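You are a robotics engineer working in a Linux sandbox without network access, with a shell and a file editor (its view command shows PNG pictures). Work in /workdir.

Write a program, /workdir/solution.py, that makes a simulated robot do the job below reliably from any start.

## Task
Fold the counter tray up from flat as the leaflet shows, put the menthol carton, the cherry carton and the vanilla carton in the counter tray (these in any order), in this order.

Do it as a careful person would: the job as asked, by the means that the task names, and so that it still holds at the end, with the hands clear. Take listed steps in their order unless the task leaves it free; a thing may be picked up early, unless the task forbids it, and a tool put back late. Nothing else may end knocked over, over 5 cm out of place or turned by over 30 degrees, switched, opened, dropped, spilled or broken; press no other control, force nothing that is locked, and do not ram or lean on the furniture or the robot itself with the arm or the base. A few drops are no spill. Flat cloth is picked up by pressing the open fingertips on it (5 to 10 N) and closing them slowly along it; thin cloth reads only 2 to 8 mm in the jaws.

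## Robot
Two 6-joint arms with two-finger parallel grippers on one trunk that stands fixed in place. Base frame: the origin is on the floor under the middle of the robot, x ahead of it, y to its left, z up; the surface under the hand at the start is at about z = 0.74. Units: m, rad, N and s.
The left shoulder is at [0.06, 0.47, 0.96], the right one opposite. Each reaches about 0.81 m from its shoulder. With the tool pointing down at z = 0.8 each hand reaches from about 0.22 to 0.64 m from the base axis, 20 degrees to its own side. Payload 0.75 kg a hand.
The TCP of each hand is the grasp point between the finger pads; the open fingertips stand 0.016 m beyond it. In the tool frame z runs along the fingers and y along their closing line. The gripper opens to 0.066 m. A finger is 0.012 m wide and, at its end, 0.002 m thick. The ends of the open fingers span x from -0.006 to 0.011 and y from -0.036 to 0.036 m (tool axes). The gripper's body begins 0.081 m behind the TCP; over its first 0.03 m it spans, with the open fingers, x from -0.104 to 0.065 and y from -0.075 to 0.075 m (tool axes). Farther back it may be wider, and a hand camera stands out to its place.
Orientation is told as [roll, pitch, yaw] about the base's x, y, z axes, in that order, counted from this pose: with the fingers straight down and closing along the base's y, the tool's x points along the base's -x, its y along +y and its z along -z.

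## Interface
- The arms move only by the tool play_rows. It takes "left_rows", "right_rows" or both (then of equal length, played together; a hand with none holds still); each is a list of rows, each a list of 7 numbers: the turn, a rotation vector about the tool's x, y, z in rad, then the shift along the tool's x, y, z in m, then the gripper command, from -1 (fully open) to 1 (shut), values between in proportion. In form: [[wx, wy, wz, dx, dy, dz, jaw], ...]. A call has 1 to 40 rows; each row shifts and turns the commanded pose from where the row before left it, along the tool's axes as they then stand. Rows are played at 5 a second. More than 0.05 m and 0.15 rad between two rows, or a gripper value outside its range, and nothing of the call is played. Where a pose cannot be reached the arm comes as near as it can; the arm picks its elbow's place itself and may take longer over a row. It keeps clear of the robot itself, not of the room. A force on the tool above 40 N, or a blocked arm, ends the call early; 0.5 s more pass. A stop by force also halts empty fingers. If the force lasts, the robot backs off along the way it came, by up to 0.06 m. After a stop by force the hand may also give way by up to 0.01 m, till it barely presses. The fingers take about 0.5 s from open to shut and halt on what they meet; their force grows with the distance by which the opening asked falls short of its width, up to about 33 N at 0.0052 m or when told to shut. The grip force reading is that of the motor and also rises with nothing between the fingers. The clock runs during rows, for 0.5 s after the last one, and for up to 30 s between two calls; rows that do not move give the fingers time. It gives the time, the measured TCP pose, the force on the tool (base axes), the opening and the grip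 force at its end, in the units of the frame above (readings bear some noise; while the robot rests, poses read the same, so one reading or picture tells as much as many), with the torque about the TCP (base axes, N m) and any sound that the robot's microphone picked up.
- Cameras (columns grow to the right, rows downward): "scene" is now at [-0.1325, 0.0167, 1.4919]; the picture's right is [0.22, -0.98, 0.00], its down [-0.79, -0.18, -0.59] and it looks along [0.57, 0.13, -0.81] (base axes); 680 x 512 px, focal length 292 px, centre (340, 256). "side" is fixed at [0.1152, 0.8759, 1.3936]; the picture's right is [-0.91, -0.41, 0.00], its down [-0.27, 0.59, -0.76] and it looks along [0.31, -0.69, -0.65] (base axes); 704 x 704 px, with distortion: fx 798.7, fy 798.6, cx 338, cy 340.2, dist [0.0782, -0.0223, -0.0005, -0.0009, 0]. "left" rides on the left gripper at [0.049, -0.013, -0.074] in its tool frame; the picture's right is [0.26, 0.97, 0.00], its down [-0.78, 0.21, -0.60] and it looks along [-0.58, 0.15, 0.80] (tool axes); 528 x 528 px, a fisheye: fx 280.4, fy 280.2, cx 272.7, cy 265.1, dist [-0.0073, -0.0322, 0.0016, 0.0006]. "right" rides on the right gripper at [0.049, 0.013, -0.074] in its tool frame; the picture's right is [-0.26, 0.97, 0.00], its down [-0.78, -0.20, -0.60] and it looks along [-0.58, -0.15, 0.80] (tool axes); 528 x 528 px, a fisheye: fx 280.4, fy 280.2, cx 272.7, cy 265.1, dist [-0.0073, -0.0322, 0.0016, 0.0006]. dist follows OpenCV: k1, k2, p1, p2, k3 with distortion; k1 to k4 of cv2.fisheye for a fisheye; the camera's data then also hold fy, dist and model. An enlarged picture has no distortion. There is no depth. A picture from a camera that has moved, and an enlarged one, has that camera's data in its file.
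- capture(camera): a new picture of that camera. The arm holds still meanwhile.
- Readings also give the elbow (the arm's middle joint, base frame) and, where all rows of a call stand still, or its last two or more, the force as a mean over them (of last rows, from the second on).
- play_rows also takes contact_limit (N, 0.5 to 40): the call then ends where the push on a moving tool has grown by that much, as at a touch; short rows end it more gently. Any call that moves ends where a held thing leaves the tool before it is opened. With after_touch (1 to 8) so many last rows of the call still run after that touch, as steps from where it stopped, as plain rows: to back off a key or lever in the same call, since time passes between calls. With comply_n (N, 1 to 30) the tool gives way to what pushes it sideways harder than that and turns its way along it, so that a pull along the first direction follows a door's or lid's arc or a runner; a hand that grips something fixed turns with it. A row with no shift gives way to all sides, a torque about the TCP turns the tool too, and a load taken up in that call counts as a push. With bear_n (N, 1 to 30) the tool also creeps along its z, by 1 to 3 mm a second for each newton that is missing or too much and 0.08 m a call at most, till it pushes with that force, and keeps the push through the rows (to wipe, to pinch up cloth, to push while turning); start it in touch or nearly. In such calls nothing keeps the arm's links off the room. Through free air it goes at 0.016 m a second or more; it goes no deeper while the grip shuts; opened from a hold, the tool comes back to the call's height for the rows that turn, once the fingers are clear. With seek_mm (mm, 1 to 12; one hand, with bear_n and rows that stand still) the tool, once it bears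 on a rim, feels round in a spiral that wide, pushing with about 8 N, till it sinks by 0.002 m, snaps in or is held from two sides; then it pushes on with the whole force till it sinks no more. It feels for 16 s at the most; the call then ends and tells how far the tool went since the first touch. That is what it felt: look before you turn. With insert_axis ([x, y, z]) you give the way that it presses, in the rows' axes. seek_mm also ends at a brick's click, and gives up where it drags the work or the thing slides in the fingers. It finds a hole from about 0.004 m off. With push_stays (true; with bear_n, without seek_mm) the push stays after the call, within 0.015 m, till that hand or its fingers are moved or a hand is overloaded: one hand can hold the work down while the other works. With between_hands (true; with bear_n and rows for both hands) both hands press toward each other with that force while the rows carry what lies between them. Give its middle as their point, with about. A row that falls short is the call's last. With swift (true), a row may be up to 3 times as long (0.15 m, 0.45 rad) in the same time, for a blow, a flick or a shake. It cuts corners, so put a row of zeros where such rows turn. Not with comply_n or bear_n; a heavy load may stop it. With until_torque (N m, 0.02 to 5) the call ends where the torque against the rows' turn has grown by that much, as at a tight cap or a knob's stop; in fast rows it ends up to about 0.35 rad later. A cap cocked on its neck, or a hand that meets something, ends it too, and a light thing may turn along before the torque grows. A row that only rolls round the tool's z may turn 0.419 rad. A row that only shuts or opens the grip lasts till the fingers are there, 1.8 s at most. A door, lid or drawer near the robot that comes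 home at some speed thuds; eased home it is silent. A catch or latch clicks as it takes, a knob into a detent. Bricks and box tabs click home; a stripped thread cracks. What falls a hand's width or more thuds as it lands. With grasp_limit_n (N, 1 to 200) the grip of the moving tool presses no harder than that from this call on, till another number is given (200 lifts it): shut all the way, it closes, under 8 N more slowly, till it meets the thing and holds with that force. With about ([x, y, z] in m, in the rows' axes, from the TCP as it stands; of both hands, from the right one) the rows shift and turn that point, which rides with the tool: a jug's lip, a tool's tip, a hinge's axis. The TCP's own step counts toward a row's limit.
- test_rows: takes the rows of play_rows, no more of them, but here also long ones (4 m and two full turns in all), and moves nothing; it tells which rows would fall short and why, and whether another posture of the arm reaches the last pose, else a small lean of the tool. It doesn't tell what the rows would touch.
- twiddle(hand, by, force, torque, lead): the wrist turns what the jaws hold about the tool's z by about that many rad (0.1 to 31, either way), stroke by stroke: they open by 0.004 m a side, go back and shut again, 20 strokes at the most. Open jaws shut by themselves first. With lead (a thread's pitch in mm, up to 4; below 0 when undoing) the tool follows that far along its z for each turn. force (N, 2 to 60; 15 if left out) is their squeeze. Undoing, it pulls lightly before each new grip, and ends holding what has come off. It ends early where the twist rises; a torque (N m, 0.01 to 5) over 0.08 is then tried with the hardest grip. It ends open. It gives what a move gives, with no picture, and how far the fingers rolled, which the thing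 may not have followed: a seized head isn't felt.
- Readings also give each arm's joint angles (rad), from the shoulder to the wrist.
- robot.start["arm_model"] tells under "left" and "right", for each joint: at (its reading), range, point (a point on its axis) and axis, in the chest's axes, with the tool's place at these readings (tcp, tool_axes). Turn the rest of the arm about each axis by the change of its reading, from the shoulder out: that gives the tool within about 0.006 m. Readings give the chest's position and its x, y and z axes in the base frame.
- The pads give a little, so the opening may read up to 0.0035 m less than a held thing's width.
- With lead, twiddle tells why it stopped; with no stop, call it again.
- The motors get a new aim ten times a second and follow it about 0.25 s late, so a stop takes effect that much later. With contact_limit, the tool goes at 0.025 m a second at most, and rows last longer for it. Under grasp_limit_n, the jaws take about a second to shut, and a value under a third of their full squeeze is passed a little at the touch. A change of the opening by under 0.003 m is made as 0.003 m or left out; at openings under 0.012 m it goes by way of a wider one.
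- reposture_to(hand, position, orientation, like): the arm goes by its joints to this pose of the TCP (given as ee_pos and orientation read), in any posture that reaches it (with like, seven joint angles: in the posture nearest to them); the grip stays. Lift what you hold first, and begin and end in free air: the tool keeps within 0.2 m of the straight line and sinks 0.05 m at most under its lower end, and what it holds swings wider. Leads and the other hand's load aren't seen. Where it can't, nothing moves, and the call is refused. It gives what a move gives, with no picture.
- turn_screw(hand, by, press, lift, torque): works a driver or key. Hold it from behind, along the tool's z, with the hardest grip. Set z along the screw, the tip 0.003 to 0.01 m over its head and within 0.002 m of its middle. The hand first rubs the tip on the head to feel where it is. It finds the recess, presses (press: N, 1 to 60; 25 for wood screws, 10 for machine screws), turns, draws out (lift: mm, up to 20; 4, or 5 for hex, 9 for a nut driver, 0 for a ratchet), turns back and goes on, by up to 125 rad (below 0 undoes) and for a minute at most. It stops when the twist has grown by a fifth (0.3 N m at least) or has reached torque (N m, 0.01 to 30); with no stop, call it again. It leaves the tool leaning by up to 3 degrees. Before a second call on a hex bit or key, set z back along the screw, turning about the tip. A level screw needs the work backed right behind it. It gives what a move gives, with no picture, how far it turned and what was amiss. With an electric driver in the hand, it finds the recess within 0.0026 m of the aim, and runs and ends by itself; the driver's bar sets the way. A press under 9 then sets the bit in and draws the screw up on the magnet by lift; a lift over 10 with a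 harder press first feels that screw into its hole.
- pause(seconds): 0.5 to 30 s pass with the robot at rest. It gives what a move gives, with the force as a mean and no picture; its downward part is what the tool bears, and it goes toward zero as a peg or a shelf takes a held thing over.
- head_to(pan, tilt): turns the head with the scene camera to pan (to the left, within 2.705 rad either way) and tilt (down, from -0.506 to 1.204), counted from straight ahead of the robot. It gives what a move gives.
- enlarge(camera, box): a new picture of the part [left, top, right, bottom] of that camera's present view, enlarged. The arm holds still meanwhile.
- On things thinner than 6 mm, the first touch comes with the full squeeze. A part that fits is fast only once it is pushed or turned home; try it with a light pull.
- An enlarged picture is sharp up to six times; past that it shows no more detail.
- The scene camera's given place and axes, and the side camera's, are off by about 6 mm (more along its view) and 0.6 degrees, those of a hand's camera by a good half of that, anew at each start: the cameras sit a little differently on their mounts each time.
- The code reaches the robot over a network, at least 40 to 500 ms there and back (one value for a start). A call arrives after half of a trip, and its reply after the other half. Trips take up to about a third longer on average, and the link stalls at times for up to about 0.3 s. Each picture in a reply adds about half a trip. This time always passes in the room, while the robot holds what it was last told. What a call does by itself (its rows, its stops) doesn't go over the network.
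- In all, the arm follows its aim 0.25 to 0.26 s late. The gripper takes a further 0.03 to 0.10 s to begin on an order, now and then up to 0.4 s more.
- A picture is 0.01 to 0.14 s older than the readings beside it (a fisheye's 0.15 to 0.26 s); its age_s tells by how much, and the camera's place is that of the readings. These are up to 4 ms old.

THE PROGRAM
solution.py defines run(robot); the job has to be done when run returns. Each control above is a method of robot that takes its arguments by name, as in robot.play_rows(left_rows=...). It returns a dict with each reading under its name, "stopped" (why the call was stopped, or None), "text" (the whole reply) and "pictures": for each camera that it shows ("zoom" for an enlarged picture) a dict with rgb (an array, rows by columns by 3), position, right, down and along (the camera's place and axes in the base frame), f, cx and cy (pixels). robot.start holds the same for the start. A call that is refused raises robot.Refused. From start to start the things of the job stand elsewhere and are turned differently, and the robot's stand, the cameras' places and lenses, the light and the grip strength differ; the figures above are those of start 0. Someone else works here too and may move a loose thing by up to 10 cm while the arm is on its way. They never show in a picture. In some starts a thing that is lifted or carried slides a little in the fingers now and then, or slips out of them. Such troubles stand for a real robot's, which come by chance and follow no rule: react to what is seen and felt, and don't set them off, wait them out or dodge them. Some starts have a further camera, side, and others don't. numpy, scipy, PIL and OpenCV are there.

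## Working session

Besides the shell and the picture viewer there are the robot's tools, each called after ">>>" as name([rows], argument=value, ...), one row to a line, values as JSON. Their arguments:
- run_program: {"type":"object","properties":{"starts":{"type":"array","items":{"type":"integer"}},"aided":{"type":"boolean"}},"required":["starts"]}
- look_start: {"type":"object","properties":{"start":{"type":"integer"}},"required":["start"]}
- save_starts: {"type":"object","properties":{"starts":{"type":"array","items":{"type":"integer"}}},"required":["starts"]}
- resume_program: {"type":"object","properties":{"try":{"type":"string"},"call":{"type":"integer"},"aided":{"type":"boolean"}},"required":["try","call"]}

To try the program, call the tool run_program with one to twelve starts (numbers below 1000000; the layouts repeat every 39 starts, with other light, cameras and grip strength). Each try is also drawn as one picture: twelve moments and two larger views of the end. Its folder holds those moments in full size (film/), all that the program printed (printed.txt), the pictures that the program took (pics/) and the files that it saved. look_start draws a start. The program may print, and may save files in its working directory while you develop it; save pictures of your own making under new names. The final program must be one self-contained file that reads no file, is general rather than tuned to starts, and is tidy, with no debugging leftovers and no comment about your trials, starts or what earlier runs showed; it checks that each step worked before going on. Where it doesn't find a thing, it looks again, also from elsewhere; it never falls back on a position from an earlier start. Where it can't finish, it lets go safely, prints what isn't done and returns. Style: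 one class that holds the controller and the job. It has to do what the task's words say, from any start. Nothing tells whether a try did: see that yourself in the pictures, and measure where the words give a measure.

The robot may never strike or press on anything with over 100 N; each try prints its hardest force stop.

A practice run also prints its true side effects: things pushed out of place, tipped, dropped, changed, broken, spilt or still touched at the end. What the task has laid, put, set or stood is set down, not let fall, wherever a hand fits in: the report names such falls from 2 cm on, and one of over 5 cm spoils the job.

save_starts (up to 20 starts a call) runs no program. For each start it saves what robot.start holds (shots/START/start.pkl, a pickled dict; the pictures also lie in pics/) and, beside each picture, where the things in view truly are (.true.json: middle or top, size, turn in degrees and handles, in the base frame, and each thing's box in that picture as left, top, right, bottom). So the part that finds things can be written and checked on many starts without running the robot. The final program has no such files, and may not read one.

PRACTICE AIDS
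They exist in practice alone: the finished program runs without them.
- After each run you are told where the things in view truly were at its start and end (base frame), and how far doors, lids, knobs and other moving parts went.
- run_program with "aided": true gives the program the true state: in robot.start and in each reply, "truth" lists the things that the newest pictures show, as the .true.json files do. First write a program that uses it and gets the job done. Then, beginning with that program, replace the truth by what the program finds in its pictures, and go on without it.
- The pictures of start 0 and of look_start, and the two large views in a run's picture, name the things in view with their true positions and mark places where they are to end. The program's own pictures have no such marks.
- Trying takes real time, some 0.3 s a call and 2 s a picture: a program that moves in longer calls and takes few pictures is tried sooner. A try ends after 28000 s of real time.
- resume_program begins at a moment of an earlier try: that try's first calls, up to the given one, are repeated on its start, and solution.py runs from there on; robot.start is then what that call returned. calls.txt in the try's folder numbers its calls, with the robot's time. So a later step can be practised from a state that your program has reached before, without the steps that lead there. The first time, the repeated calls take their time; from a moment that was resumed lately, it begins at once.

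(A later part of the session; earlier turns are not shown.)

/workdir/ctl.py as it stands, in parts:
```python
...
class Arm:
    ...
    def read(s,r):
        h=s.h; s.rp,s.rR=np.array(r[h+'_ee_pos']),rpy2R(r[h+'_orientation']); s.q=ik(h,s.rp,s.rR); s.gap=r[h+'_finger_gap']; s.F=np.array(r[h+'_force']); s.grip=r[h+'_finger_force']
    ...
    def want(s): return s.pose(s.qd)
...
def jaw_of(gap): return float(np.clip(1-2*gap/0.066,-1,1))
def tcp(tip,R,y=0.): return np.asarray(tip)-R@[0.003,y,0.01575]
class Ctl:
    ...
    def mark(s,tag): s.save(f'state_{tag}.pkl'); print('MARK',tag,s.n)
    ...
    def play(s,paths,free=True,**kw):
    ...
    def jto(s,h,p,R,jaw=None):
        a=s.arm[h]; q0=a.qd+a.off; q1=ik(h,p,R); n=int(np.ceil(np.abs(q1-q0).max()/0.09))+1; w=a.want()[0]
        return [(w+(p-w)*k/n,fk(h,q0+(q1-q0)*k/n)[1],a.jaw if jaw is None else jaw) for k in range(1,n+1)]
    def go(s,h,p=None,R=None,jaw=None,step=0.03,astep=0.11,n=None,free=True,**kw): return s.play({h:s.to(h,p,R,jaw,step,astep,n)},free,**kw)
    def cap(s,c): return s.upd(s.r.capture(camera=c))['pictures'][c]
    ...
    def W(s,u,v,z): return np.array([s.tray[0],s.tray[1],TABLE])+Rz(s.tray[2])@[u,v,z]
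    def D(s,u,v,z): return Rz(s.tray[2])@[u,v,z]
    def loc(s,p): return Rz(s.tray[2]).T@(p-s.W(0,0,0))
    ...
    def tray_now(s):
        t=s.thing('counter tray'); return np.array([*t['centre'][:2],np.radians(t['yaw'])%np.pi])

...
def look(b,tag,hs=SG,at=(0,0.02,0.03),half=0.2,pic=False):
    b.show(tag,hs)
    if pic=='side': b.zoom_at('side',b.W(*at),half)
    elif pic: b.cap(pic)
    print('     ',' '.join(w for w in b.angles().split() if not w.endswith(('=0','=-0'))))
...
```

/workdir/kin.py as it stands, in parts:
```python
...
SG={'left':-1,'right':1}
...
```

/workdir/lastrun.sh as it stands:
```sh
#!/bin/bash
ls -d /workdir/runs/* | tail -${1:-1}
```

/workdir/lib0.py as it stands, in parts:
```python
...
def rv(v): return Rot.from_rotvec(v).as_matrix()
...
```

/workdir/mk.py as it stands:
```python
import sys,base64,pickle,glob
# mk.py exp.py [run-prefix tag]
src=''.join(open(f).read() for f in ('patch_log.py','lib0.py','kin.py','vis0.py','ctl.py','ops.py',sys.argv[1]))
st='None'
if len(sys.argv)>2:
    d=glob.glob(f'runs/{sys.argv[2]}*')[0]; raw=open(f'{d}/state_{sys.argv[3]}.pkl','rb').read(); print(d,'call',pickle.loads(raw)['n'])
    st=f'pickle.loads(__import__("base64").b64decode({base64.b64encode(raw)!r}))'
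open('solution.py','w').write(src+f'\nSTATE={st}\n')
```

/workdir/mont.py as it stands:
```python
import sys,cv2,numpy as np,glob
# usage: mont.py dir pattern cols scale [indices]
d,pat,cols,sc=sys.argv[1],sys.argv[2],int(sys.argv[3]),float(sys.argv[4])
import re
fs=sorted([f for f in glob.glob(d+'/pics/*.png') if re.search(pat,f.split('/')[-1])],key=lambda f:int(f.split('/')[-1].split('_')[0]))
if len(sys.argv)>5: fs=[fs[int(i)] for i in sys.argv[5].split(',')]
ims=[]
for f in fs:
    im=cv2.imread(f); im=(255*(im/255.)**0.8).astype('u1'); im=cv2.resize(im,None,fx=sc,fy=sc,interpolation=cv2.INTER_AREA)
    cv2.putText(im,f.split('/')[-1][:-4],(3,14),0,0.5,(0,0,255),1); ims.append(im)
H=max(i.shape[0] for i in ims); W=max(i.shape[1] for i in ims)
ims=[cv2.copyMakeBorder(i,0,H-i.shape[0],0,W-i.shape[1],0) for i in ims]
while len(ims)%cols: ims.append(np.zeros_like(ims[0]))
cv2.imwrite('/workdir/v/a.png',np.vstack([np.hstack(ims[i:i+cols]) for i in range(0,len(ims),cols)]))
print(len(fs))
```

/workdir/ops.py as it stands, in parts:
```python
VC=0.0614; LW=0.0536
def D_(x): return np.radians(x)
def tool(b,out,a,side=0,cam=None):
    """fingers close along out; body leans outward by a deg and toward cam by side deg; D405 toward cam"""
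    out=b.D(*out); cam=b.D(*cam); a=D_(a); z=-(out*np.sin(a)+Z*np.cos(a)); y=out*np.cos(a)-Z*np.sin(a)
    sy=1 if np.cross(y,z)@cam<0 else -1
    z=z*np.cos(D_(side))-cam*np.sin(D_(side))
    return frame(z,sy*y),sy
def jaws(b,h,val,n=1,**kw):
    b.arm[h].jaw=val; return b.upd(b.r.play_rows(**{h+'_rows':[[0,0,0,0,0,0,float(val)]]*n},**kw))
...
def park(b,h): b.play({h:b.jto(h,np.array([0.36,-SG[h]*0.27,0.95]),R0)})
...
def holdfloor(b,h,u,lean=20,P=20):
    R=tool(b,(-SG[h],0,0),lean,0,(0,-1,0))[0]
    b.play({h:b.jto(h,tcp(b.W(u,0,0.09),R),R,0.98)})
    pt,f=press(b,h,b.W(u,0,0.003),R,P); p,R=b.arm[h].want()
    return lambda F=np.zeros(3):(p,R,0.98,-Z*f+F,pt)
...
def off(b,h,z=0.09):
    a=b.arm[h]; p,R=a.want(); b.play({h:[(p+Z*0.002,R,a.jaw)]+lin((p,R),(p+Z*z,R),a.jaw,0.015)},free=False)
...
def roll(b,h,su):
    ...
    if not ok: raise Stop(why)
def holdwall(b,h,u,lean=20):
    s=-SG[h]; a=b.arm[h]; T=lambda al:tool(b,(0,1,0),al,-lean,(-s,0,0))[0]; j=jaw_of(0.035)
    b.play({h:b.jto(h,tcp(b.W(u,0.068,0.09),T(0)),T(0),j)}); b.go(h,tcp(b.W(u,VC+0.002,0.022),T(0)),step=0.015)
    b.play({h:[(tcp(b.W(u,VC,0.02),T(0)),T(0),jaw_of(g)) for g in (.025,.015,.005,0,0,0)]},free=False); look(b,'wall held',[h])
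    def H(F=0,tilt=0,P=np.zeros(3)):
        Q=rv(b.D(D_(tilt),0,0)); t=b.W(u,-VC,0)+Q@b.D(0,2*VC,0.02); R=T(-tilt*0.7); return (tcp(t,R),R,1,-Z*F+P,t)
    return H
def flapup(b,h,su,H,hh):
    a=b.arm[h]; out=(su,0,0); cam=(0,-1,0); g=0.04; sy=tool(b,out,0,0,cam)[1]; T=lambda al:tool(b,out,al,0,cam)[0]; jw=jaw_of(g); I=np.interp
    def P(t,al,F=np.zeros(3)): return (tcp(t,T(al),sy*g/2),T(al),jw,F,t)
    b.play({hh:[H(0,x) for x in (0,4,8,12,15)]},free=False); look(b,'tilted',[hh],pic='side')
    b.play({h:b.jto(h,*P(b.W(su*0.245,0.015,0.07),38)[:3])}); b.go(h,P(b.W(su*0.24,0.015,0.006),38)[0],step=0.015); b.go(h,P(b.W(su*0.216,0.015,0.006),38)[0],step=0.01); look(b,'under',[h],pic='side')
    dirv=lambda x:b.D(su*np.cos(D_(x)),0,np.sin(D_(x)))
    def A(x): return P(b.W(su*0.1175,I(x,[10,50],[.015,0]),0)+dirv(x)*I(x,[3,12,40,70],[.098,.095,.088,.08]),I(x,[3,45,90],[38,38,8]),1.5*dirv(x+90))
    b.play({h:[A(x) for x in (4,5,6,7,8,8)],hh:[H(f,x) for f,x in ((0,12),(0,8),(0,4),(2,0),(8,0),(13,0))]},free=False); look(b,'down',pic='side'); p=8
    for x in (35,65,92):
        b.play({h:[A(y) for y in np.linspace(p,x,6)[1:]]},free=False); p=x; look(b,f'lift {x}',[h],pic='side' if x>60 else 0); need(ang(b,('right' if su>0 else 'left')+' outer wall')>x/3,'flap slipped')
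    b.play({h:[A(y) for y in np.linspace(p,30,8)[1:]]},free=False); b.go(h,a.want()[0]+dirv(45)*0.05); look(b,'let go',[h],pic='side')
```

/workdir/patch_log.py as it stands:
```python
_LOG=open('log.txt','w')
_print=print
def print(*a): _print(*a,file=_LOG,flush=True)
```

View /workdir/v/a.png

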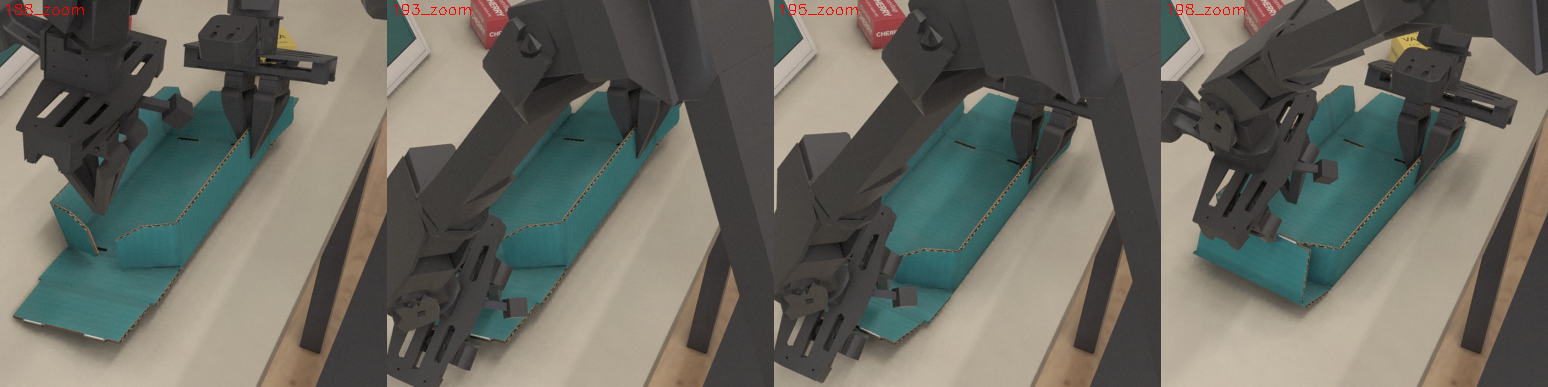

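```bash
cd /workdir
python3 - <<'E'
s=open('ops.py').read()
s=s.replace("t=b.W(u,-VC,0)+Q@b.D(0,2*VC,0.02); R=T(-tilt*0.7); return (tcp(t,R),R,1,-Z*F+P,t)","t=b.W(u,-VC,0)+Q@b.D(0,2*VC+0.0185*np.sin(D_(al)),0.0015+0.0185*np.cos(D_(al))); R=T(al-tilt); return (tcp(t,R),R,1,-Z*F+P,t)").replace("def H(F=0,tilt=0,P=np.zeros(3)):","def H(F=0,tilt=0,al=0,P=np.zeros(3)):")
s=s.replace("hh:[H(f,x) for f,x in ((0,12),(0,8),(0,4),(2,0),(8,0),(13,0))]","hh:[H(f,x,al) for f,x,al in ((0,12,4),(0,8,8),(0,4,12),(2,0,16),(8,0,18),(13,0,18))]")
open('ops.py','w').write(s)
E
cat > e37.py <<'E'
def job(b):
    b.cap('side'); b.tray=b.tray_now(); park(b,'left'); off(b,'right'); H=holdwall(b,'right',-0.06); b.mark('held')
    flapup(b,'left',1,H,'right')
    b.play({'right':[H(0,0,10)]*2+[(*H(0,0,10)[:2],jaw_of(0.03))]*2},free=False); off(b,'right'); b.cap('side'); b.tray=b.tray_now(); H=holdfloor(b,'right',-0.05,P=23)
    b.mark('flap'); roll(b,'left',1)
E
python3 mk.py e37.py 055 ears
```

```text
runs/055_start33 call 143
```

>>> resume_program(try="055_start33", call=143, aided=true)

```text
start 33: the program ran to its end; ended at 305 s after 49 calls; force stops 0; side effects: ct tray is still touched; picture: runs/057_start33/film.png
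truly, at the start (base frame, m): counter tray middle [0.383, 0.014, 0.741], turned 88.0 degrees; menthol carton middle [0.546, 0.413, 0.762], turned -117.0 degrees; counter tray inside top [0.379, 0.014, 0.743], turned 88.0 degrees; cherry carton middle [0.604, -0.29, 0.762], turned 134.0 degrees; vanilla carton middle [0.396, -0.309, 0.762], turned -142.0 degrees; counter tray right wall top middle [0.388, 0.186, 0.741], turned to 0.0 degrees (shut 90.0, open 0.0); counter tray right outer wall middle [0.387, 0.156, 0.741], turned to 0.0 degrees (shut 90.0, open 0.0); counter tray right inner wall middle [0.389, 0.216, 0.741], turned to 0.0 degrees (shut 90.0, open 0.0); counter tray right back ear middle [0.3, 0.156, 0.741], turned to 0.0 degrees (shut 90.0, open 0.0); counter tray right front ear middle [0.474, 0.151, 0.741], turned to 0.0 degrees (shut 90.0, open 0.0); counter tray back wall middle [0.295, 0.016, 0.741], turned to 0.0 degrees (shut 90.0, open 0.0); counter tray front wall middle [0.472, 0.012, 0.741], turned to 0.0 degrees (shut 90.0, open 0.0); counter tray left inner wall middle [0.378, -0.188, 0.741], turned to 0.0 degrees (shut 90.0, open 0.0); counter tray left wall top middle [0.379, -0.158, 0.741], turned to 0.0 degrees (shut 90.0, open 0.0); counter tray left outer wall middle [0.38, -0.129, 0.741], turned to 0.0 degrees (shut 90.0, open 0.0); counter tray left back ear middle [0.293, -0.123, 0.741], turned to 0.0 degrees (shut 90.0, open 0.0)
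truly, at the end (base frame, m): counter tray middle [0.385, 0.006, 0.741], turned 86.0 degrees; menthol carton middle [0.546, 0.413, 0.762], turned -117.0 degrees; counter tray inside top [0.381, 0.006, 0.743], turned 86.0 degrees; cherry carton middle [0.604, -0.29, 0.762], turned 134.0 degrees; vanilla carton middle [0.396, -0.309, 0.762], turned -142.0 degrees; counter tray right inner wall middle [0.395, 0.14, 0.808], turned to 64.1 degrees (shut 90.0, open 0.0); counter tray left outer wall middle [0.374, -0.136, 0.742], turned to 0.1 degrees (shut 90.0, open 0.0); counter tray right wall top middle [0.396, 0.156, 0.786], turned to 18.5 degrees (shut 90.0, open 0.0); counter tray front wall middle [0.454, 0.001, 0.767], turned to 73.8 degrees (shut 90.0, open 0.0); counter tray back wall middle [0.316, 0.011, 0.767], turned to 73.8 degrees (shut 90.0, open 0.0); counter tray right front ear middle [0.437, 0.122, 0.773], turned to 74.2 degrees (shut 90.0, open 0.0); counter tray left front ear middle [0.443, -0.138, 0.766], turned to -0.7 degrees (shut 90.0, open 0.0); counter tray right outer wall middle [0.395, 0.138, 0.762], turned to 50.6 degrees (shut 90.0, open 0.0); counter tray right back ear middle [0.35, 0.129, 0.773], turned to 74.2 degrees (shut 90.0, open 0.0); counter tray left back ear middle [0.303, -0.128, 0.765], turned to -7.3 degrees (shut 90.0, open 0.0); counter tray left wall top middle [0.372, -0.166, 0.742], turned to -0.0 degrees (shut 90.0, open 0.0)
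truly, parts that move: counter tray right wall top turns from 90 (shut) to 0 (open) degrees: 0 at the start, -0.1 to 35 on the way, 18.5 at the end; counter tray right outer wall turns from 90 (shut) to 0 (open) degrees: 0 at the start, 0 to 94.8 on the way, 50.6 at the end; counter tray right inner wall turns from 90 (shut) to 0 (open) degrees: 0 at the start, 0 to 110 on the way, 64.1 at the end; counter tray right back ear turns from 90 (shut) to 0 (open) degrees: 0 at the start, 0 to 105.4 on the way, 74.2 at the end; counter tray right front ear turns from 90 (shut) to 0 (open) degrees: 0 at the start, 0 to 103.9 on the way, 74.2 at the end; counter tray back wall turns from 90 (shut) to 0 (open) degrees: 0 at the start, 0 to 89.6 on the way, 73.8 at the end; counter tray front wall turns from 90 (shut) to 0 (open) degrees: 0 at the start, 0 to 78.4 on the way, 73.8 at the end; counter tray left inner wall turns from 90 (shut) to 0 (open) degrees: 0 at the start, 0 to 0 on the way, -0 at the end
```

```bash
cd /workdir; cat $(./lastrun.sh)/log.txt | cut -c1-130; python3 mont.py $(./lastrun.sh) zoom 4 0.55
```

```text
wall held t=243.8 | r tip=[-60.5  60.4  18.8] e=[ 0.9 -0.6 -1.2] a=0.1 F=[-4.5 -5.2  3.9] g=1.9 23.8
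      [0.384, 0.01, 0.742] yaw 87.0 tilt 0 bw=89 fw=78 lbe=-7 lfe=-1 rbe=66 rfe=65
MARK held 149
tilted t=245.5 | r tip=[-61.2  52.3  50. ] e=[-0.4 -1.2 -1.1] a=0.2 F=[-7.7 -6.9  1.1] g=1.9 24.1
      [0.386, 0.01, 0.758] yaw 87.0 tilt 15 bw=90 fw=78 lbe=-7 lfe=-1 rbe=66 rfe=65
under t=252.3 | l tip=[200.1  15.5  18.4] e=[-0.5 -0.1  0. ] a=0.1 F=[-4.5  3.1  2.6] g=40.0 0.1
      [0.387, 0.011, 0.758] yaw 87.0 tilt 15 bw=90 fw=78 lbe=-7 lfe=-1 rbe=66 rfe=65
down t=254.6 | l tip=[197.1  14.5  26.7] e=[ 0.5 -0.1  0.9] a=0.2 F=[-0.8  1.1 -5.6] g=40.2 0.2 | r tip=[-62.3  66.1  18.8] e=[ 1.
      [0.385, 0.005, 0.743] yaw 85.0 tilt 1 bw=73 fw=78 lbe=-7 lfe=-1 rbe=66 rfe=65 riw=3 row=7 rwt=4
lift 35 t=256.5 | l tip=[173.6   6.8  64.1] e=[-1.2 -1.2  0.5] a=0.2 F=[-0.6  2.1 -5.6] g=40.2 0.4
      [0.385, 0.005, 0.742] yaw 85.0 tilt 0 bw=71 fw=78 lbe=-7 lfe=-1 rbe=66 rfe=65 riw=8 row=26 rwt=9
lift 65 t=258.3 | l tip=[132.2  -1.2  82.8] e=[ 1.  -1.5  0.7] a=0.3 F=[-4.8  5.8  0.9] g=40.2 1.1
      [0.386, 0.005, 0.742] yaw 85.0 tilt 0 bw=71 fw=71 lbe=-7 rbe=75 rfe=75 riw=6 row=56 rwt=7
lift 92 t=260.2 | l tip=[92.8 -1.2 84.7] e=[ 0.8 -2.   2. ] a=1.0 F=[-6.8  8.4  1.4] g=40.2 0.4
      [0.386, 0.005, 0.742] yaw 85.0 tilt 0 bw=71 fw=70 lbe=-7 rbe=88 rfe=88 riw=5 row=85 rwt=6
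let go t=263.6 | l tip=[213.9   7.9  93.7] e=[-0.4 -1.6  0.8] a=0.3 F=[ 6.4 -3.5 -4.8] g=40.0 0.1
      [0.385, 0.005, 0.742] yaw 85.0 tilt 1 bw=71 fw=70 lbe=-7 rbe=66 rfe=65 riw=1 row=40 rwt=1
  press t=276.1 | r tip=[-51.   -1.9   2.9] e=[-0.  -0.3 -0.3] a=0.2 F=[ 8.7 10.  14.4] g=0.0 18.0
  press t=277.0 | r tip=[-51.2  -1.8   2.9] e=[-0.1 -0.4 -0.3] a=0.4 F=[ 7.4  8.6 19. ] g=0.0 17.9
  press t=277.8 | r tip=[-51.2  -1.9   2.8] e=[-0.  -0.5 -0.4] a=0.4 F=[10.9  9.9 29.6] g=0.0 18.6
MARK flap 174
up t=282.8 | l tip=[140.   -1.2  81.2] e=[ 1.3  1.2 -0.1] a=0.2 F=[-6.4  5.3  2. ] g=49.7 0.1
      [0.385, 0.007, 0.741] yaw 86.0 tilt 0 bw=72 fw=69 lbe=-7 lfe=-1 rbe=88 rfe=88 riw=4 row=86 rwt=4
roll 30 t=284.5 | l tip=[118.   -0.1  78.7] e=[-0.  -1.7  1. ] a=0.3 F=[-5.3  6.3  2.7] g=49.7 0.1
      [0.385, 0.007, 0.741] yaw 86.0 tilt 0 bw=72 fw=69 lbe=-7 lfe=-1 rbe=101 rfe=99 riw=10 row=94 rwt=12
roll 60 t=286.0 | l tip=[102.2  -0.2  68.5] e=[-0.  -2.9  3. ] a=0.5 F=[-4.8  5.5  5.3] g=50.2 1.3
      [0.385, 0.007, 0.741] yaw 86.0 tilt 0 bw=72 fw=69 lbe=-7 lfe=-1 rbe=105 rfe=104 riw=13 row=95 rwt=34
roll 90 t=287.7 | l tip=[96.  -0.3 50.4] e=[ 0.2 -2.6  2.7] a=0.4 F=[-5.1  4.   7.9] g=50.5 0.6
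      [0.385, 0.007, 0.741] yaw 86.0 tilt 0 bw=72 fw=69 lbe=-7 lfe=-1 rbe=101 rfe=102 riw=50 row=94 rwt=35
roll 115 t=289.1 | l tip=[99.5 -1.6 48.7] e=[ 1.2 -3.4 10.7] a=1.1 F=[-9.9  9.6 15.6] g=50.0 0.1
      [0.385, 0.007, 0.741] yaw 86.0 tilt 0 bw=72 fw=69 lbe=-7 lfe=-1 rbe=101 rfe=99 riw=78 row=94 rwt=23
MARK rolled 184
roll 140 t=290.9 | l tip=[96.  -2.1 50.1] e=[ 1.2 -7.4 20.5] a=2.0 F=[-13.3   9.   22.1] g=35.1 3.3
      [0.385, 0.007, 0.741] yaw 86.0 tilt 0 bw=72 fw=70 lbe=-7 lfe=-1 rbe=95 rfe=94 riw=91 row=92 rwt=17
roll 160 t=292.3 | l tip=[96.7 -2.2 49.8] e=[  1.  -11.   26.6] a=2.5 F=[-7.6  1.1 33.8] g=33.2 20.8
      [0.385, 0.006, 0.741] yaw 86.0 tilt 0 bw=72 fw=70 lbe=-7 lfe=-1 rbe=93 rfe=92 riw=100 row=91 rwt=12
roll 180 t=294.2 | l tip=[97.9 -2.4 49. ] e=[  0.7 -15.2  29.6] a=3.2 F=[-6.7 -2.5 19.8] g=32.4 18.9
      [0.385, 0.006, 0.741] yaw 86.0 tilt 0 bw=72 fw=71 lbe=-7 lfe=-1 rbe=91 rfe=91 riw=103 row=90 rwt=11
pinch t=300.3 | l tip=[100.9  -3.5  48.9] e=[  2.  -12.2  29.5] a=3.3 F=[-7.4  1.3 20.8] g=26.7 23.5
      [0.385, 0.006, 0.741] yaw 86.0 tilt 0 bw=73 fw=73 lbe=-7 lfe=-1 rbe=90 rfe=90 riw=110 row=90 rwt=11
MARK pinched 190
open t=302.8 | l tip=[100.4  -2.9  49.7] e=[  1.5 -12.6  30.3] a=3.3 F=[-2.4  1.5  0.3] g=31.3 2.4
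      [0.385, 0.006, 0.741] yaw 86.0 tilt 0 bw=74 fw=74 lbe=-7 lfe=-1 rbe=89 rfe=89 riw=97 row=88 rwt=21
11
```

View /workdir/v/a.png

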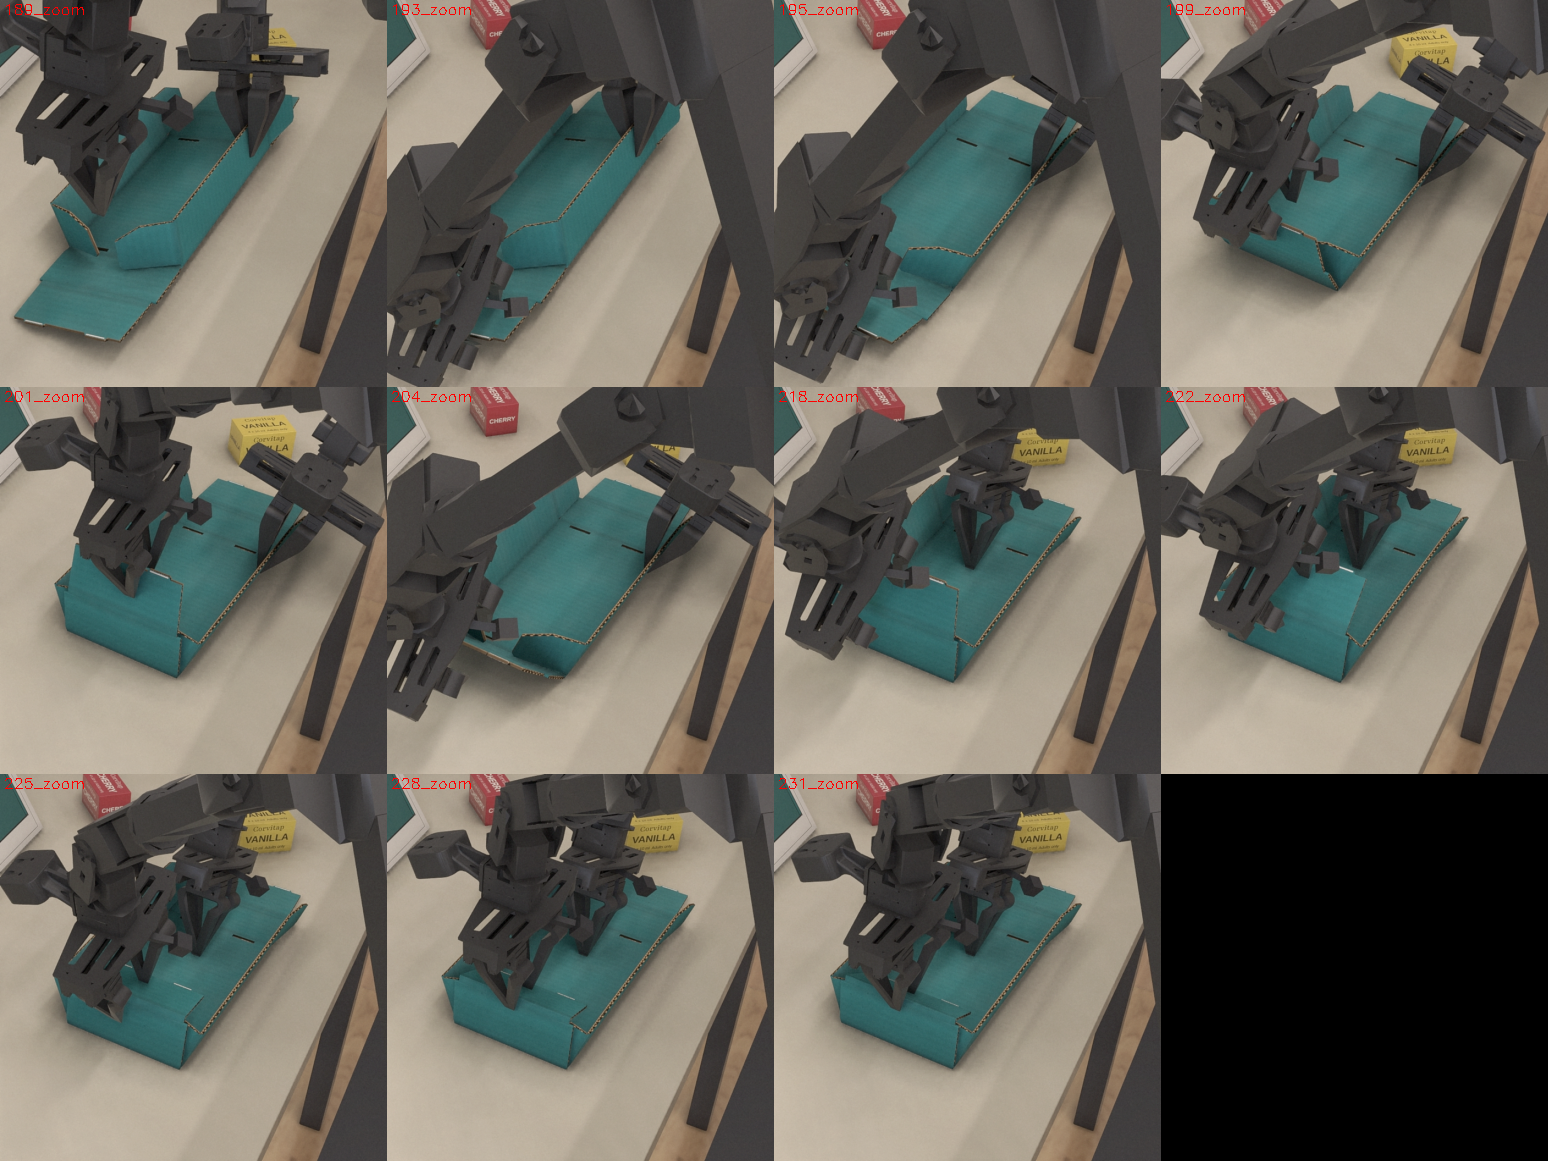

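```bash
cd /workdir
python3 - <<'E'
s=open('ops.py').read()
i=s.index('def holdwall'); j=s.index('def flapup')
s=s[:i]+'''def holdwall(b,h,u,sv=1,lean=20,al0=0):
    s=-SG[h]; a=b.arm[h]; T=lambda al:tool(b,(0,sv,0),al,-lean,(-s,0,0))[0]; j=jaw_of(0.045)
    def H(F=0,tilt=0,al=0,jaw=1,P=np.zeros(3)):
        Q=rv(b.D(sv*D_(tilt),0,0)); t=b.W(u,-sv*VC,0)+Q@b.D(0,sv*(2*VC+0.0185*np.sin(D_(al))),0.0015+0.0185*np.cos(D_(al))); R=T(al-tilt); return (tcp(t,R),R,jaw,-Z*F+P,t)
    b.play({h:b.jto(h,tcp(b.W(u,sv*0.072,0.09),T(al0)),T(al0),j)}); b.go(h,H(0,0,al0)[0]+Z*0.002,step=0.015)
    b.play({h:[H(0,0,al0,jaw_of(g)) for g in (.035,.025,.015,.005,0,0,0)]},free=False); look(b,'wall held',[h])
    return H
'''+s[j:]
open('ops.py','w').write(s)
E
cat > e38.py <<'E'
def job(b):
    h='left'; su=1; a=b.arm[h]; out=(su,0,0); cam=(0,-1,0); sy=tool(b,out,0,0,cam)[1]; T=lambda al:tool(b,out,al,0,cam)[0]; I=np.interp
    dirv=lambda x:b.D(su*np.cos(D_(x)),0,np.sin(D_(x)))
    def chain(be,bend,r): return b.W(su*0.1159,0,0.0015)+dirv(be)*0.053+dirv(be+bend/2)*0.0067+dirv(be+bend)*r+dirv(be+bend-90)*0.0015
    def P(t,al,g,F=np.zeros(3)): R=T(al); return (tcp(t,R,-sy*(g/2+0.001)),R,jaw_of(g),F,t)
    g=0.05; b.play({h:[P(chain(90,y,0.035),25,g,3*dirv(180+y)) for y in (105,95,92)]},free=False); look(b,'eased',[h])
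    off(b,'right'); look(b,'off',[h])
    for sv in (-1,1):
        H=holdwall(b,'right',-0.06,sv,al0=8 if sv>0 else 0)
        b.play({'right':[H(5,0,x) for x in (3,0,-3,-6)]},free=False); look(b,'in',['right'])
        if sv<0: b.play({'right':[H(2,0,-3,jaw_of(x)) for x in (0.004,.01,.02,.03,.045)]},free=False); off(b,'right'); look(b,'free',['right'])
    b.play({'right':[H(12,0,-3)]},free=False); p=92; b.mark('upright')
    for x in (115,140,160,180):
        b.play({h:[P(chain(90,y,0.035),I(y,[90,115,150],[25,15,0]),min(g,max(0.007,su*(0.1175*su-b.loc(chain(90,y,0.035))[0])+I(y,[90,115,140,180],[.02,.012,.004,0]))),3*dirv(180+y)*(y<150)) for y in np.linspace(p,x,5)[1:]]},free=False); p=x; look(b,f'roll {x}',[h],pic='side' if x in (160,) else 0)
    jaws(b,h,1,3); look(b,'pinch',[h],pic='side'); b.mark('pinched')
    jaws(b,h,jaw_of(0.03),3); look(b,'open',[h]); off(b,h); look(b,'open',[h],pic='side')
E
python3 mk.py e38.py 057 rolled
```

```text
runs/057_start33 call 184
```

>>> resume_program(try="057_start33", call=184, aided=true)

```text
start 33: the program ran to its end; ended at 332 s after 23 calls; force stops 0; side effects: ct tray back is still touched; picture: runs/058_start33/film.png
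truly, at the start (base frame, m): counter tray middle [0.383, 0.014, 0.741], turned 88.0 degrees; menthol carton middle [0.546, 0.413, 0.762], turned -117.0 degrees; counter tray inside top [0.379, 0.014, 0.743], turned 88.0 degrees; cherry carton middle [0.604, -0.29, 0.762], turned 134.0 degrees; vanilla carton middle [0.396, -0.309, 0.762], turned -142.0 degrees; counter tray right wall top middle [0.388, 0.186, 0.741], turned to 0.0 degrees (shut 90.0, open 0.0); counter tray right outer wall middle [0.387, 0.156, 0.741], turned to 0.0 degrees (shut 90.0, open 0.0); counter tray right inner wall middle [0.389, 0.216, 0.741], turned to 0.0 degrees (shut 90.0, open 0.0); counter tray right back ear middle [0.3, 0.156, 0.741], turned to 0.0 degrees (shut 90.0, open 0.0); counter tray right front ear middle [0.474, 0.151, 0.741], turned to 0.0 degrees (shut 90.0, open 0.0); counter tray back wall middle [0.295, 0.016, 0.741], turned to 0.0 degrees (shut 90.0, open 0.0); counter tray front wall middle [0.472, 0.012, 0.741], turned to 0.0 degrees (shut 90.0, open 0.0); counter tray left inner wall middle [0.378, -0.188, 0.741], turned to 0.0 degrees (shut 90.0, open 0.0); counter tray left wall top middle [0.379, -0.158, 0.741], turned to 0.0 degrees (shut 90.0, open 0.0); counter tray left outer wall middle [0.38, -0.129, 0.741], turned to 0.0 degrees (shut 90.0, open 0.0); counter tray left back ear middle [0.293, -0.123, 0.741], turned to 0.0 degrees (shut 90.0, open 0.0)
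truly, at the end (base frame, m): counter tray middle [0.381, 0.005, 0.741], turned 86.0 degrees; menthol carton middle [0.546, 0.413, 0.762], turned -117.0 degrees; counter tray inside top [0.377, 0.006, 0.743], turned 86.0 degrees; cherry carton middle [0.604, -0.29, 0.762], turned 134.0 degrees; vanilla carton middle [0.396, -0.309, 0.762], turned -142.0 degrees; counter tray back wall middle [0.321, 0.009, 0.768], turned to 91.9 degrees (shut 90.0, open 0.0); counter tray right inner wall middle [0.39, 0.133, 0.803], turned to 69.9 degrees (shut 90.0, open 0.0); counter tray left back ear middle [0.308, -0.129, 0.767], turned to -7.3 degrees (shut 90.0, open 0.0); counter tray right wall top middle [0.391, 0.155, 0.786], turned to 26.7 degrees (shut 90.0, open 0.0); counter tray right front ear middle [0.43, 0.12, 0.772], turned to 77.7 degrees (shut 90.0, open 0.0); counter tray right outer wall middle [0.39, 0.137, 0.762], turned to 51.3 degrees (shut 90.0, open 0.0); counter tray left outer wall middle [0.372, -0.137, 0.742], turned to 0.1 degrees (shut 90.0, open 0.0); counter tray right back ear middle [0.355, 0.12, 0.766], turned to 88.3 degrees (shut 90.0, open 0.0); counter tray left wall top middle [0.37, -0.167, 0.742], turned to -0.0 degrees (shut 90.0, open 0.0); counter tray front wall middle [0.448, 0.001, 0.768], turned to 78.0 degrees (shut 90.0, open 0.0); counter tray left front ear middle [0.439, -0.139, 0.766], turned to -0.7 degrees (shut 90.0, open 0.0)
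truly, parts that move: counter tray right wall top turns from 90 (shut) to 0 (open) degrees: 0 at the start, -0.1 to 57.1 on the way, 26.7 at the end; counter tray right outer wall turns from 90 (shut) to 0 (open) degrees: 0 at the start, 0 to 94.8 on the way, 51.3 at the end; counter tray right inner wall turns from 90 (shut) to 0 (open) degrees: 0 at the start, 0 to 124.1 on the way, 69.9 at the end; counter tray right back ear turns from 90 (shut) to 0 (open) degrees: 0 at the start, 0 to 105.4 on the way, 88.3 at the end; counter tray right front ear turns from 90 (shut) to 0 (open) degrees: 0 at the start, 0 to 103.9 on the way, 77.7 at the end; counter tray back wall turns from 90 (shut) to 0 (open) degrees: 0 at the start, 0 to 92.2 on the way, 91.9 at the end; counter tray front wall turns from 90 (shut) to 0 (open) degrees: 0 at the start, 0 to 92.2 on the way, 78 at the end; counter tray left inner wall turns from 90 (shut) to 0 (open) degrees: 0 at the start, 0 to 0 on the way, -0 at the end
```

```bash
cd /workdir; cat $(./lastrun.sh)/log.txt | cut -c1-130; python3 mont.py $(./lastrun.sh) zoom 4 0.55
```

```text
eased t=290.9 | l tip=[97.4 -2.9 49.8] e=[ 2.6 -2.4  1.4] a=0.7 F=[ 5.8 -4.7 -3.9] g=50.0 0.1
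      [0.385, 0.007, 0.741] yaw 86.0 tilt 0 bw=72 fw=70 lbe=-7 lfe=-1 rbe=93 rfe=94 riw=66 row=90 rwt=28
off t=293.1 | l tip=[97.5 -2.8 50.2] e=[ 2.5 -2.3  1.8] a=0.6 F=[ 2.8 -2.9 -2.5] g=50.0 0.1
      [0.384, 0.006, 0.741] yaw 86.0 tilt 0 bw=72 fw=70 lbe=-7 lfe=-1 rbe=91 rfe=92 riw=65 row=89 rwt=30
wall held t=306.8 | r tip=[-60.  -60.   17.9] e=[-1.4  0.1 -2.1] a=0.3 F=[1.8 1.3 6.1] g=2.4 12.2
      [0.382, 0.005, 0.741] yaw 85.0 tilt 0 bw=72 fw=89 lbe=-7 lfe=-1 rbe=88 rfe=89 riw=63 row=85 rwt=32
in t=308.3 | r tip=[-60.7 -59.1  18.1] e=[-0.3 -0.6 -1.8] a=0.9 F=[ 8.4  7.9 -1.1] g=2.4 12.8
      [0.382, 0.005, 0.741] yaw 85.0 tilt 0 bw=72 fw=92 lbe=-7 lfe=-1 rbe=88 rfe=89 riw=64 row=85 rwt=32
free t=312.0 | r tip=[-60.5 -61.9 110.4] e=[ 1.4 -0.6  0.4] a=0.6 F=[-1.8 -0.2 -6. ] g=45.4 0.0
      [0.381, 0.005, 0.741] yaw 85.0 tilt 0 bw=72 fw=80 lbe=-7 lfe=-1 rbe=88 rfe=88 riw=63 row=84 rwt=31
wall held t=318.0 | r tip=[-60.1  63.4  19.5] e=[ 0.5 -0.2 -0.3] a=0.3 F=[-4.  -4.6  5.2] g=1.9 23.8
      [0.384, 0.005, 0.741] yaw 86.0 tilt 0 bw=82 fw=80 lbe=-7 lfe=-1 rbe=88 rfe=88 riw=63 row=84 rwt=31
in t=319.4 | r tip=[-62.2  61.3  19.6] e=[-2.1 -1.9 -0.3] a=0.9 F=[-7.8 -7.6  6.7] g=2.2 23.7
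      [0.383, 0.003, 0.741] yaw 86.0 tilt 0 bw=92 fw=80 lbe=-7 lfe=-1 rbe=89 rfe=88 riw=64 row=82 rwt=31
MARK upright 197
roll 115 t=321.8 | l tip=[101.   -2.8  41.7] e=[ 2.5 -2.1  3.8] a=0.7 F=[-5.7  4.6  6.5] g=50.5 1.2
      [0.384, 0.004, 0.741] yaw 86.0 tilt 0 bw=92 fw=80 lbe=-7 lfe=-1 rbe=89 rfe=89 riw=85 row=82 rwt=34
roll 140 t=323.2 | l tip=[100.8  -1.3  33.3] e=[ 0.9 -3.8  3.8] a=0.8 F=[-6.   2.7  3.1] g=35.1 1.9
      [0.383, 0.005, 0.741] yaw 86.0 tilt 0 bw=92 fw=82 lbe=-7 lfe=-1 rbe=90 rfe=89 riw=112 row=87 rwt=27
roll 160 t=324.7 | l tip=[104.7  -1.4  26.9] e=[ 1.  -3.9  3.7] a=0.6 F=[-0.5 -3.4  4.6] g=23.5 0.7
      [0.382, 0.005, 0.741] yaw 86.0 tilt 0 bw=92 fw=83 lbe=-7 lfe=-1 rbe=90 rfe=90 riw=124 row=90 rwt=35
roll 180 t=326.9 | l tip=[108.   -0.6  23.1] e=[ 0.  -5.5  3.6] a=1.0 F=[  4.4 -10.6  -4.7] g=11.3 7.2
      [0.381, 0.006, 0.742] yaw 86.0 tilt 0 bw=92 fw=83 lbe=-7 lfe=-1 rbe=90 rfe=90 riw=124 row=90 rwt=51
pinch t=328.1 | l tip=[109.2  -1.2  22.9] e=[ 0.7 -4.3  3.4] a=1.0 F=[ 4.  -9.8 -5.3] g=8.1 23.7
      [0.381, 0.006, 0.742] yaw 86.0 tilt 0 bw=92 fw=83 lbe=-7 lfe=-1 rbe=90 rfe=90 riw=122 row=90 rwt=57
MARK pinched 204
open t=329.9 | l tip=[111.7  -1.5  23.2] e=[ 1.2 -1.9  3.7] a=0.6 F=[ 3.3 -5.7 -2.8] g=30.5 0.8
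      [0.381, 0.005, 0.742] yaw 86.0 tilt 0 bw=92 fw=83 lbe=-7 lfe=-1 rbe=90 rfe=90 riw=118 row=90 rwt=48
open t=331.9 | l tip=[114.5  -3.6 111.5] e=[3.5 0.7 2. ] a=0.6 F=[-0.2 -0.3 -3.9] g=30.0 0.1
      [0.381, 0.005, 0.741] yaw 86.0 tilt 0 bw=92 fw=78 lbe=-7 lfe=-1 rbe=88 rfe=78 riw=70 row=51 rwt=27
4
```

View /workdir/v/a.png

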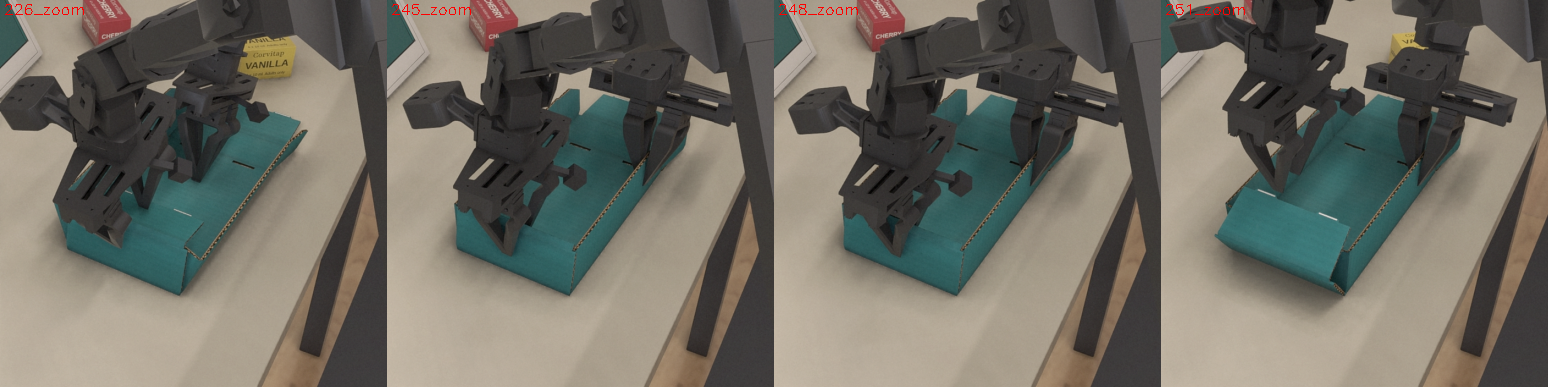

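```bash
cd /workdir
cat > e39.py <<'E'
def job(b):
    h='left'; a=b.arm[h]; jaws(b,h,1,3,grasp_limit_n=9); look(b,'light',[h])
    r=b.arm['right']; p,R=r.want(); b.play({'right':[(p,R,jaw_of(x)) for x in (0.004,.01,.02,.03,.045)]},free=False); off(b,'right'); look(b,'free',['right'])
    H=holdwall(b,'right',-0.06,-1); b.play({'right':[H(8,0,x) for x in (-3,-6,-9,-6)]},free=False); look(b,'in',['right']); b.mark('both')
    p,R=a.want()
    for k in (1,2,3):
        b.play({h:[(p-Z*z,R,1) for z in np.linspace(k-1,k,4)[1:]*0.005]},free=False); look(b,'down',[h])
    jaws(b,h,1,3,grasp_limit_n=200); look(b,'hard',[h],pic='side')
    b.play({h:[(p-Z*z,R,1) for z in (.018,.021,.024)]},free=False); look(b,'down',[h])
    jaws(b,h,jaw_of(0.03),3); look(b,'open',[h]); off(b,h); look(b,'open',[h],pic='side')
E
python3 mk.py e39.py 058 pinched
```

```text
runs/058_start33 call 204
```

>>> resume_program(try="058_start33", call=204, aided=true)

```text
start 33: the program ran to its end; ended at 352 s after 16 calls; force stops 0; side effects: ct tray front is still touched; picture: runs/059_start33/film.png
truly, at the start (base frame, m): counter tray middle [0.383, 0.014, 0.741], turned 88.0 degrees; menthol carton middle [0.546, 0.413, 0.762], turned -117.0 degrees; counter tray inside top [0.379, 0.014, 0.743], turned 88.0 degrees; cherry carton middle [0.604, -0.29, 0.762], turned 134.0 degrees; vanilla carton middle [0.396, -0.309, 0.762], turned -142.0 degrees; counter tray right wall top middle [0.388, 0.186, 0.741], turned to 0.0 degrees (shut 90.0, open 0.0); counter tray right outer wall middle [0.387, 0.156, 0.741], turned to 0.0 degrees (shut 90.0, open 0.0); counter tray right inner wall middle [0.389, 0.216, 0.741], turned to 0.0 degrees (shut 90.0,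 open 0.0); counter tray right back ear middle [0.3, 0.156, 0.741], turned to 0.0 degrees (shut 90.0, open 0.0); counter tray right front ear middle [0.474, 0.151, 0.741], turned to 0.0 degrees (shut 90.0, open 0.0); counter tray back wall middle [0.295, 0.016, 0.741], turned to 0.0 degrees (shut 90.0, open 0.0); counter tray front wall middle [0.472, 0.012, 0.741], turned to 0.0 degrees (shut 90.0, open 0.0); counter tray left inner wall middle [0.378, -0.188, 0.741], turned to 0.0 degrees (shut 90.0, open 0.0); counter tray left wall top middle [0.379, -0.158, 0.741], turned to 0.0 degrees (shut 90.0, open 0.0); counter tray left outer wall middle [0.38, -0.129, 0.741], turned to 0.0 degrees (shut 90.0, open 0.0); counter tray left back ear middle [0.293, -0.123, 0.741], turned to 0.0 degrees (shut 90.0, open 0.0)
truly, at the end (base frame, m): counter tray middle [0.382, 0.008, 0.742], turned 84.0 degrees; menthol carton middle [0.546, 0.413, 0.762], turned -117.0 degrees; counter tray inside top [0.378, 0.009, 0.743], turned 84.0 degrees; cherry carton middle [0.604, -0.29, 0.762], turned 134.0 degrees; vanilla carton middle [0.396, -0.309, 0.762], turned -142.0 degrees; counter tray right wall top middle [0.394, 0.129, 0.797], turned to 41.7 degrees (shut 90.0, open 0.0); counter tray right inner wall middle [0.392, 0.104, 0.789], turned to 79.7 degrees (shut 90.0, open 0.0); counter tray front wall middle [0.443, 0.002, 0.768], turned to 92.1 degrees (shut 90.0, open 0.0); counter tray left front ear middle [0.429, -0.136, 0.767], turned to -0.6 degrees (shut 90.0, open 0.0); counter tray right outer wall middle [0.394, 0.128, 0.768], turned to 81.5 degrees (shut 90.0, open 0.0); counter tray right front ear middle [0.427, 0.117, 0.766], turned to 89.3 degrees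 (shut 90.0, open 0.0); counter tray right back ear middle [0.355, 0.125, 0.77], turned to 87.8 degrees (shut 90.0, open 0.0); counter tray left outer wall middle [0.368, -0.133, 0.742], turned to 0.4 degrees (shut 90.0, open 0.0); counter tray left wall top middle [0.365, -0.163, 0.742], turned to -0.0 degrees (shut 90.0, open 0.0); counter tray back wall middle [0.317, 0.015, 0.768], turned to 81.9 degrees (shut 90.0, open 0.0); counter tray left back ear middle [0.301, -0.124, 0.766], turned to -7.2 degrees (shut 90.0, open 0.0)
truly, parts that move: counter tray right wall top turns from 90 (shut) to 0 (open) degrees: 0 at the start, 0 to 60.9 on the way, 41.7 at the end; counter tray right outer wall turns from 90 (shut) to 0 (open) degrees: 0 at the start, 0 to 93.5 on the way, 81.5 at the end; counter tray right inner wall turns from 90 (shut) to 0 (open) degrees: 0 at the start, 0 to 124.1 on the way, 79.7 at the end; counter tray right back ear turns from 90 (shut) to 0 (open) degrees: 0 at the start, 0 to 100.6 on the way, 87.8 at the end; counter tray right front ear turns from 90 (shut) to 0 (open) degrees: 0 at the start, 0 to 98.7 on the way, 89.3 at the end; counter tray back wall turns from 90 (shut) to 0 (open) degrees: 0 at the start, 0 to 92.2 on the way, 81.9 at the end; counter tray front wall turns from 90 (shut) to 0 (open) degrees: 0 at the start, 0 to 92.2 on the way, 92.1 at the end; counter tray left inner wall turns from 90 (shut) to 0 (open) degrees: 0 at the start, 0 to 0 on the way, 0 at the end
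```

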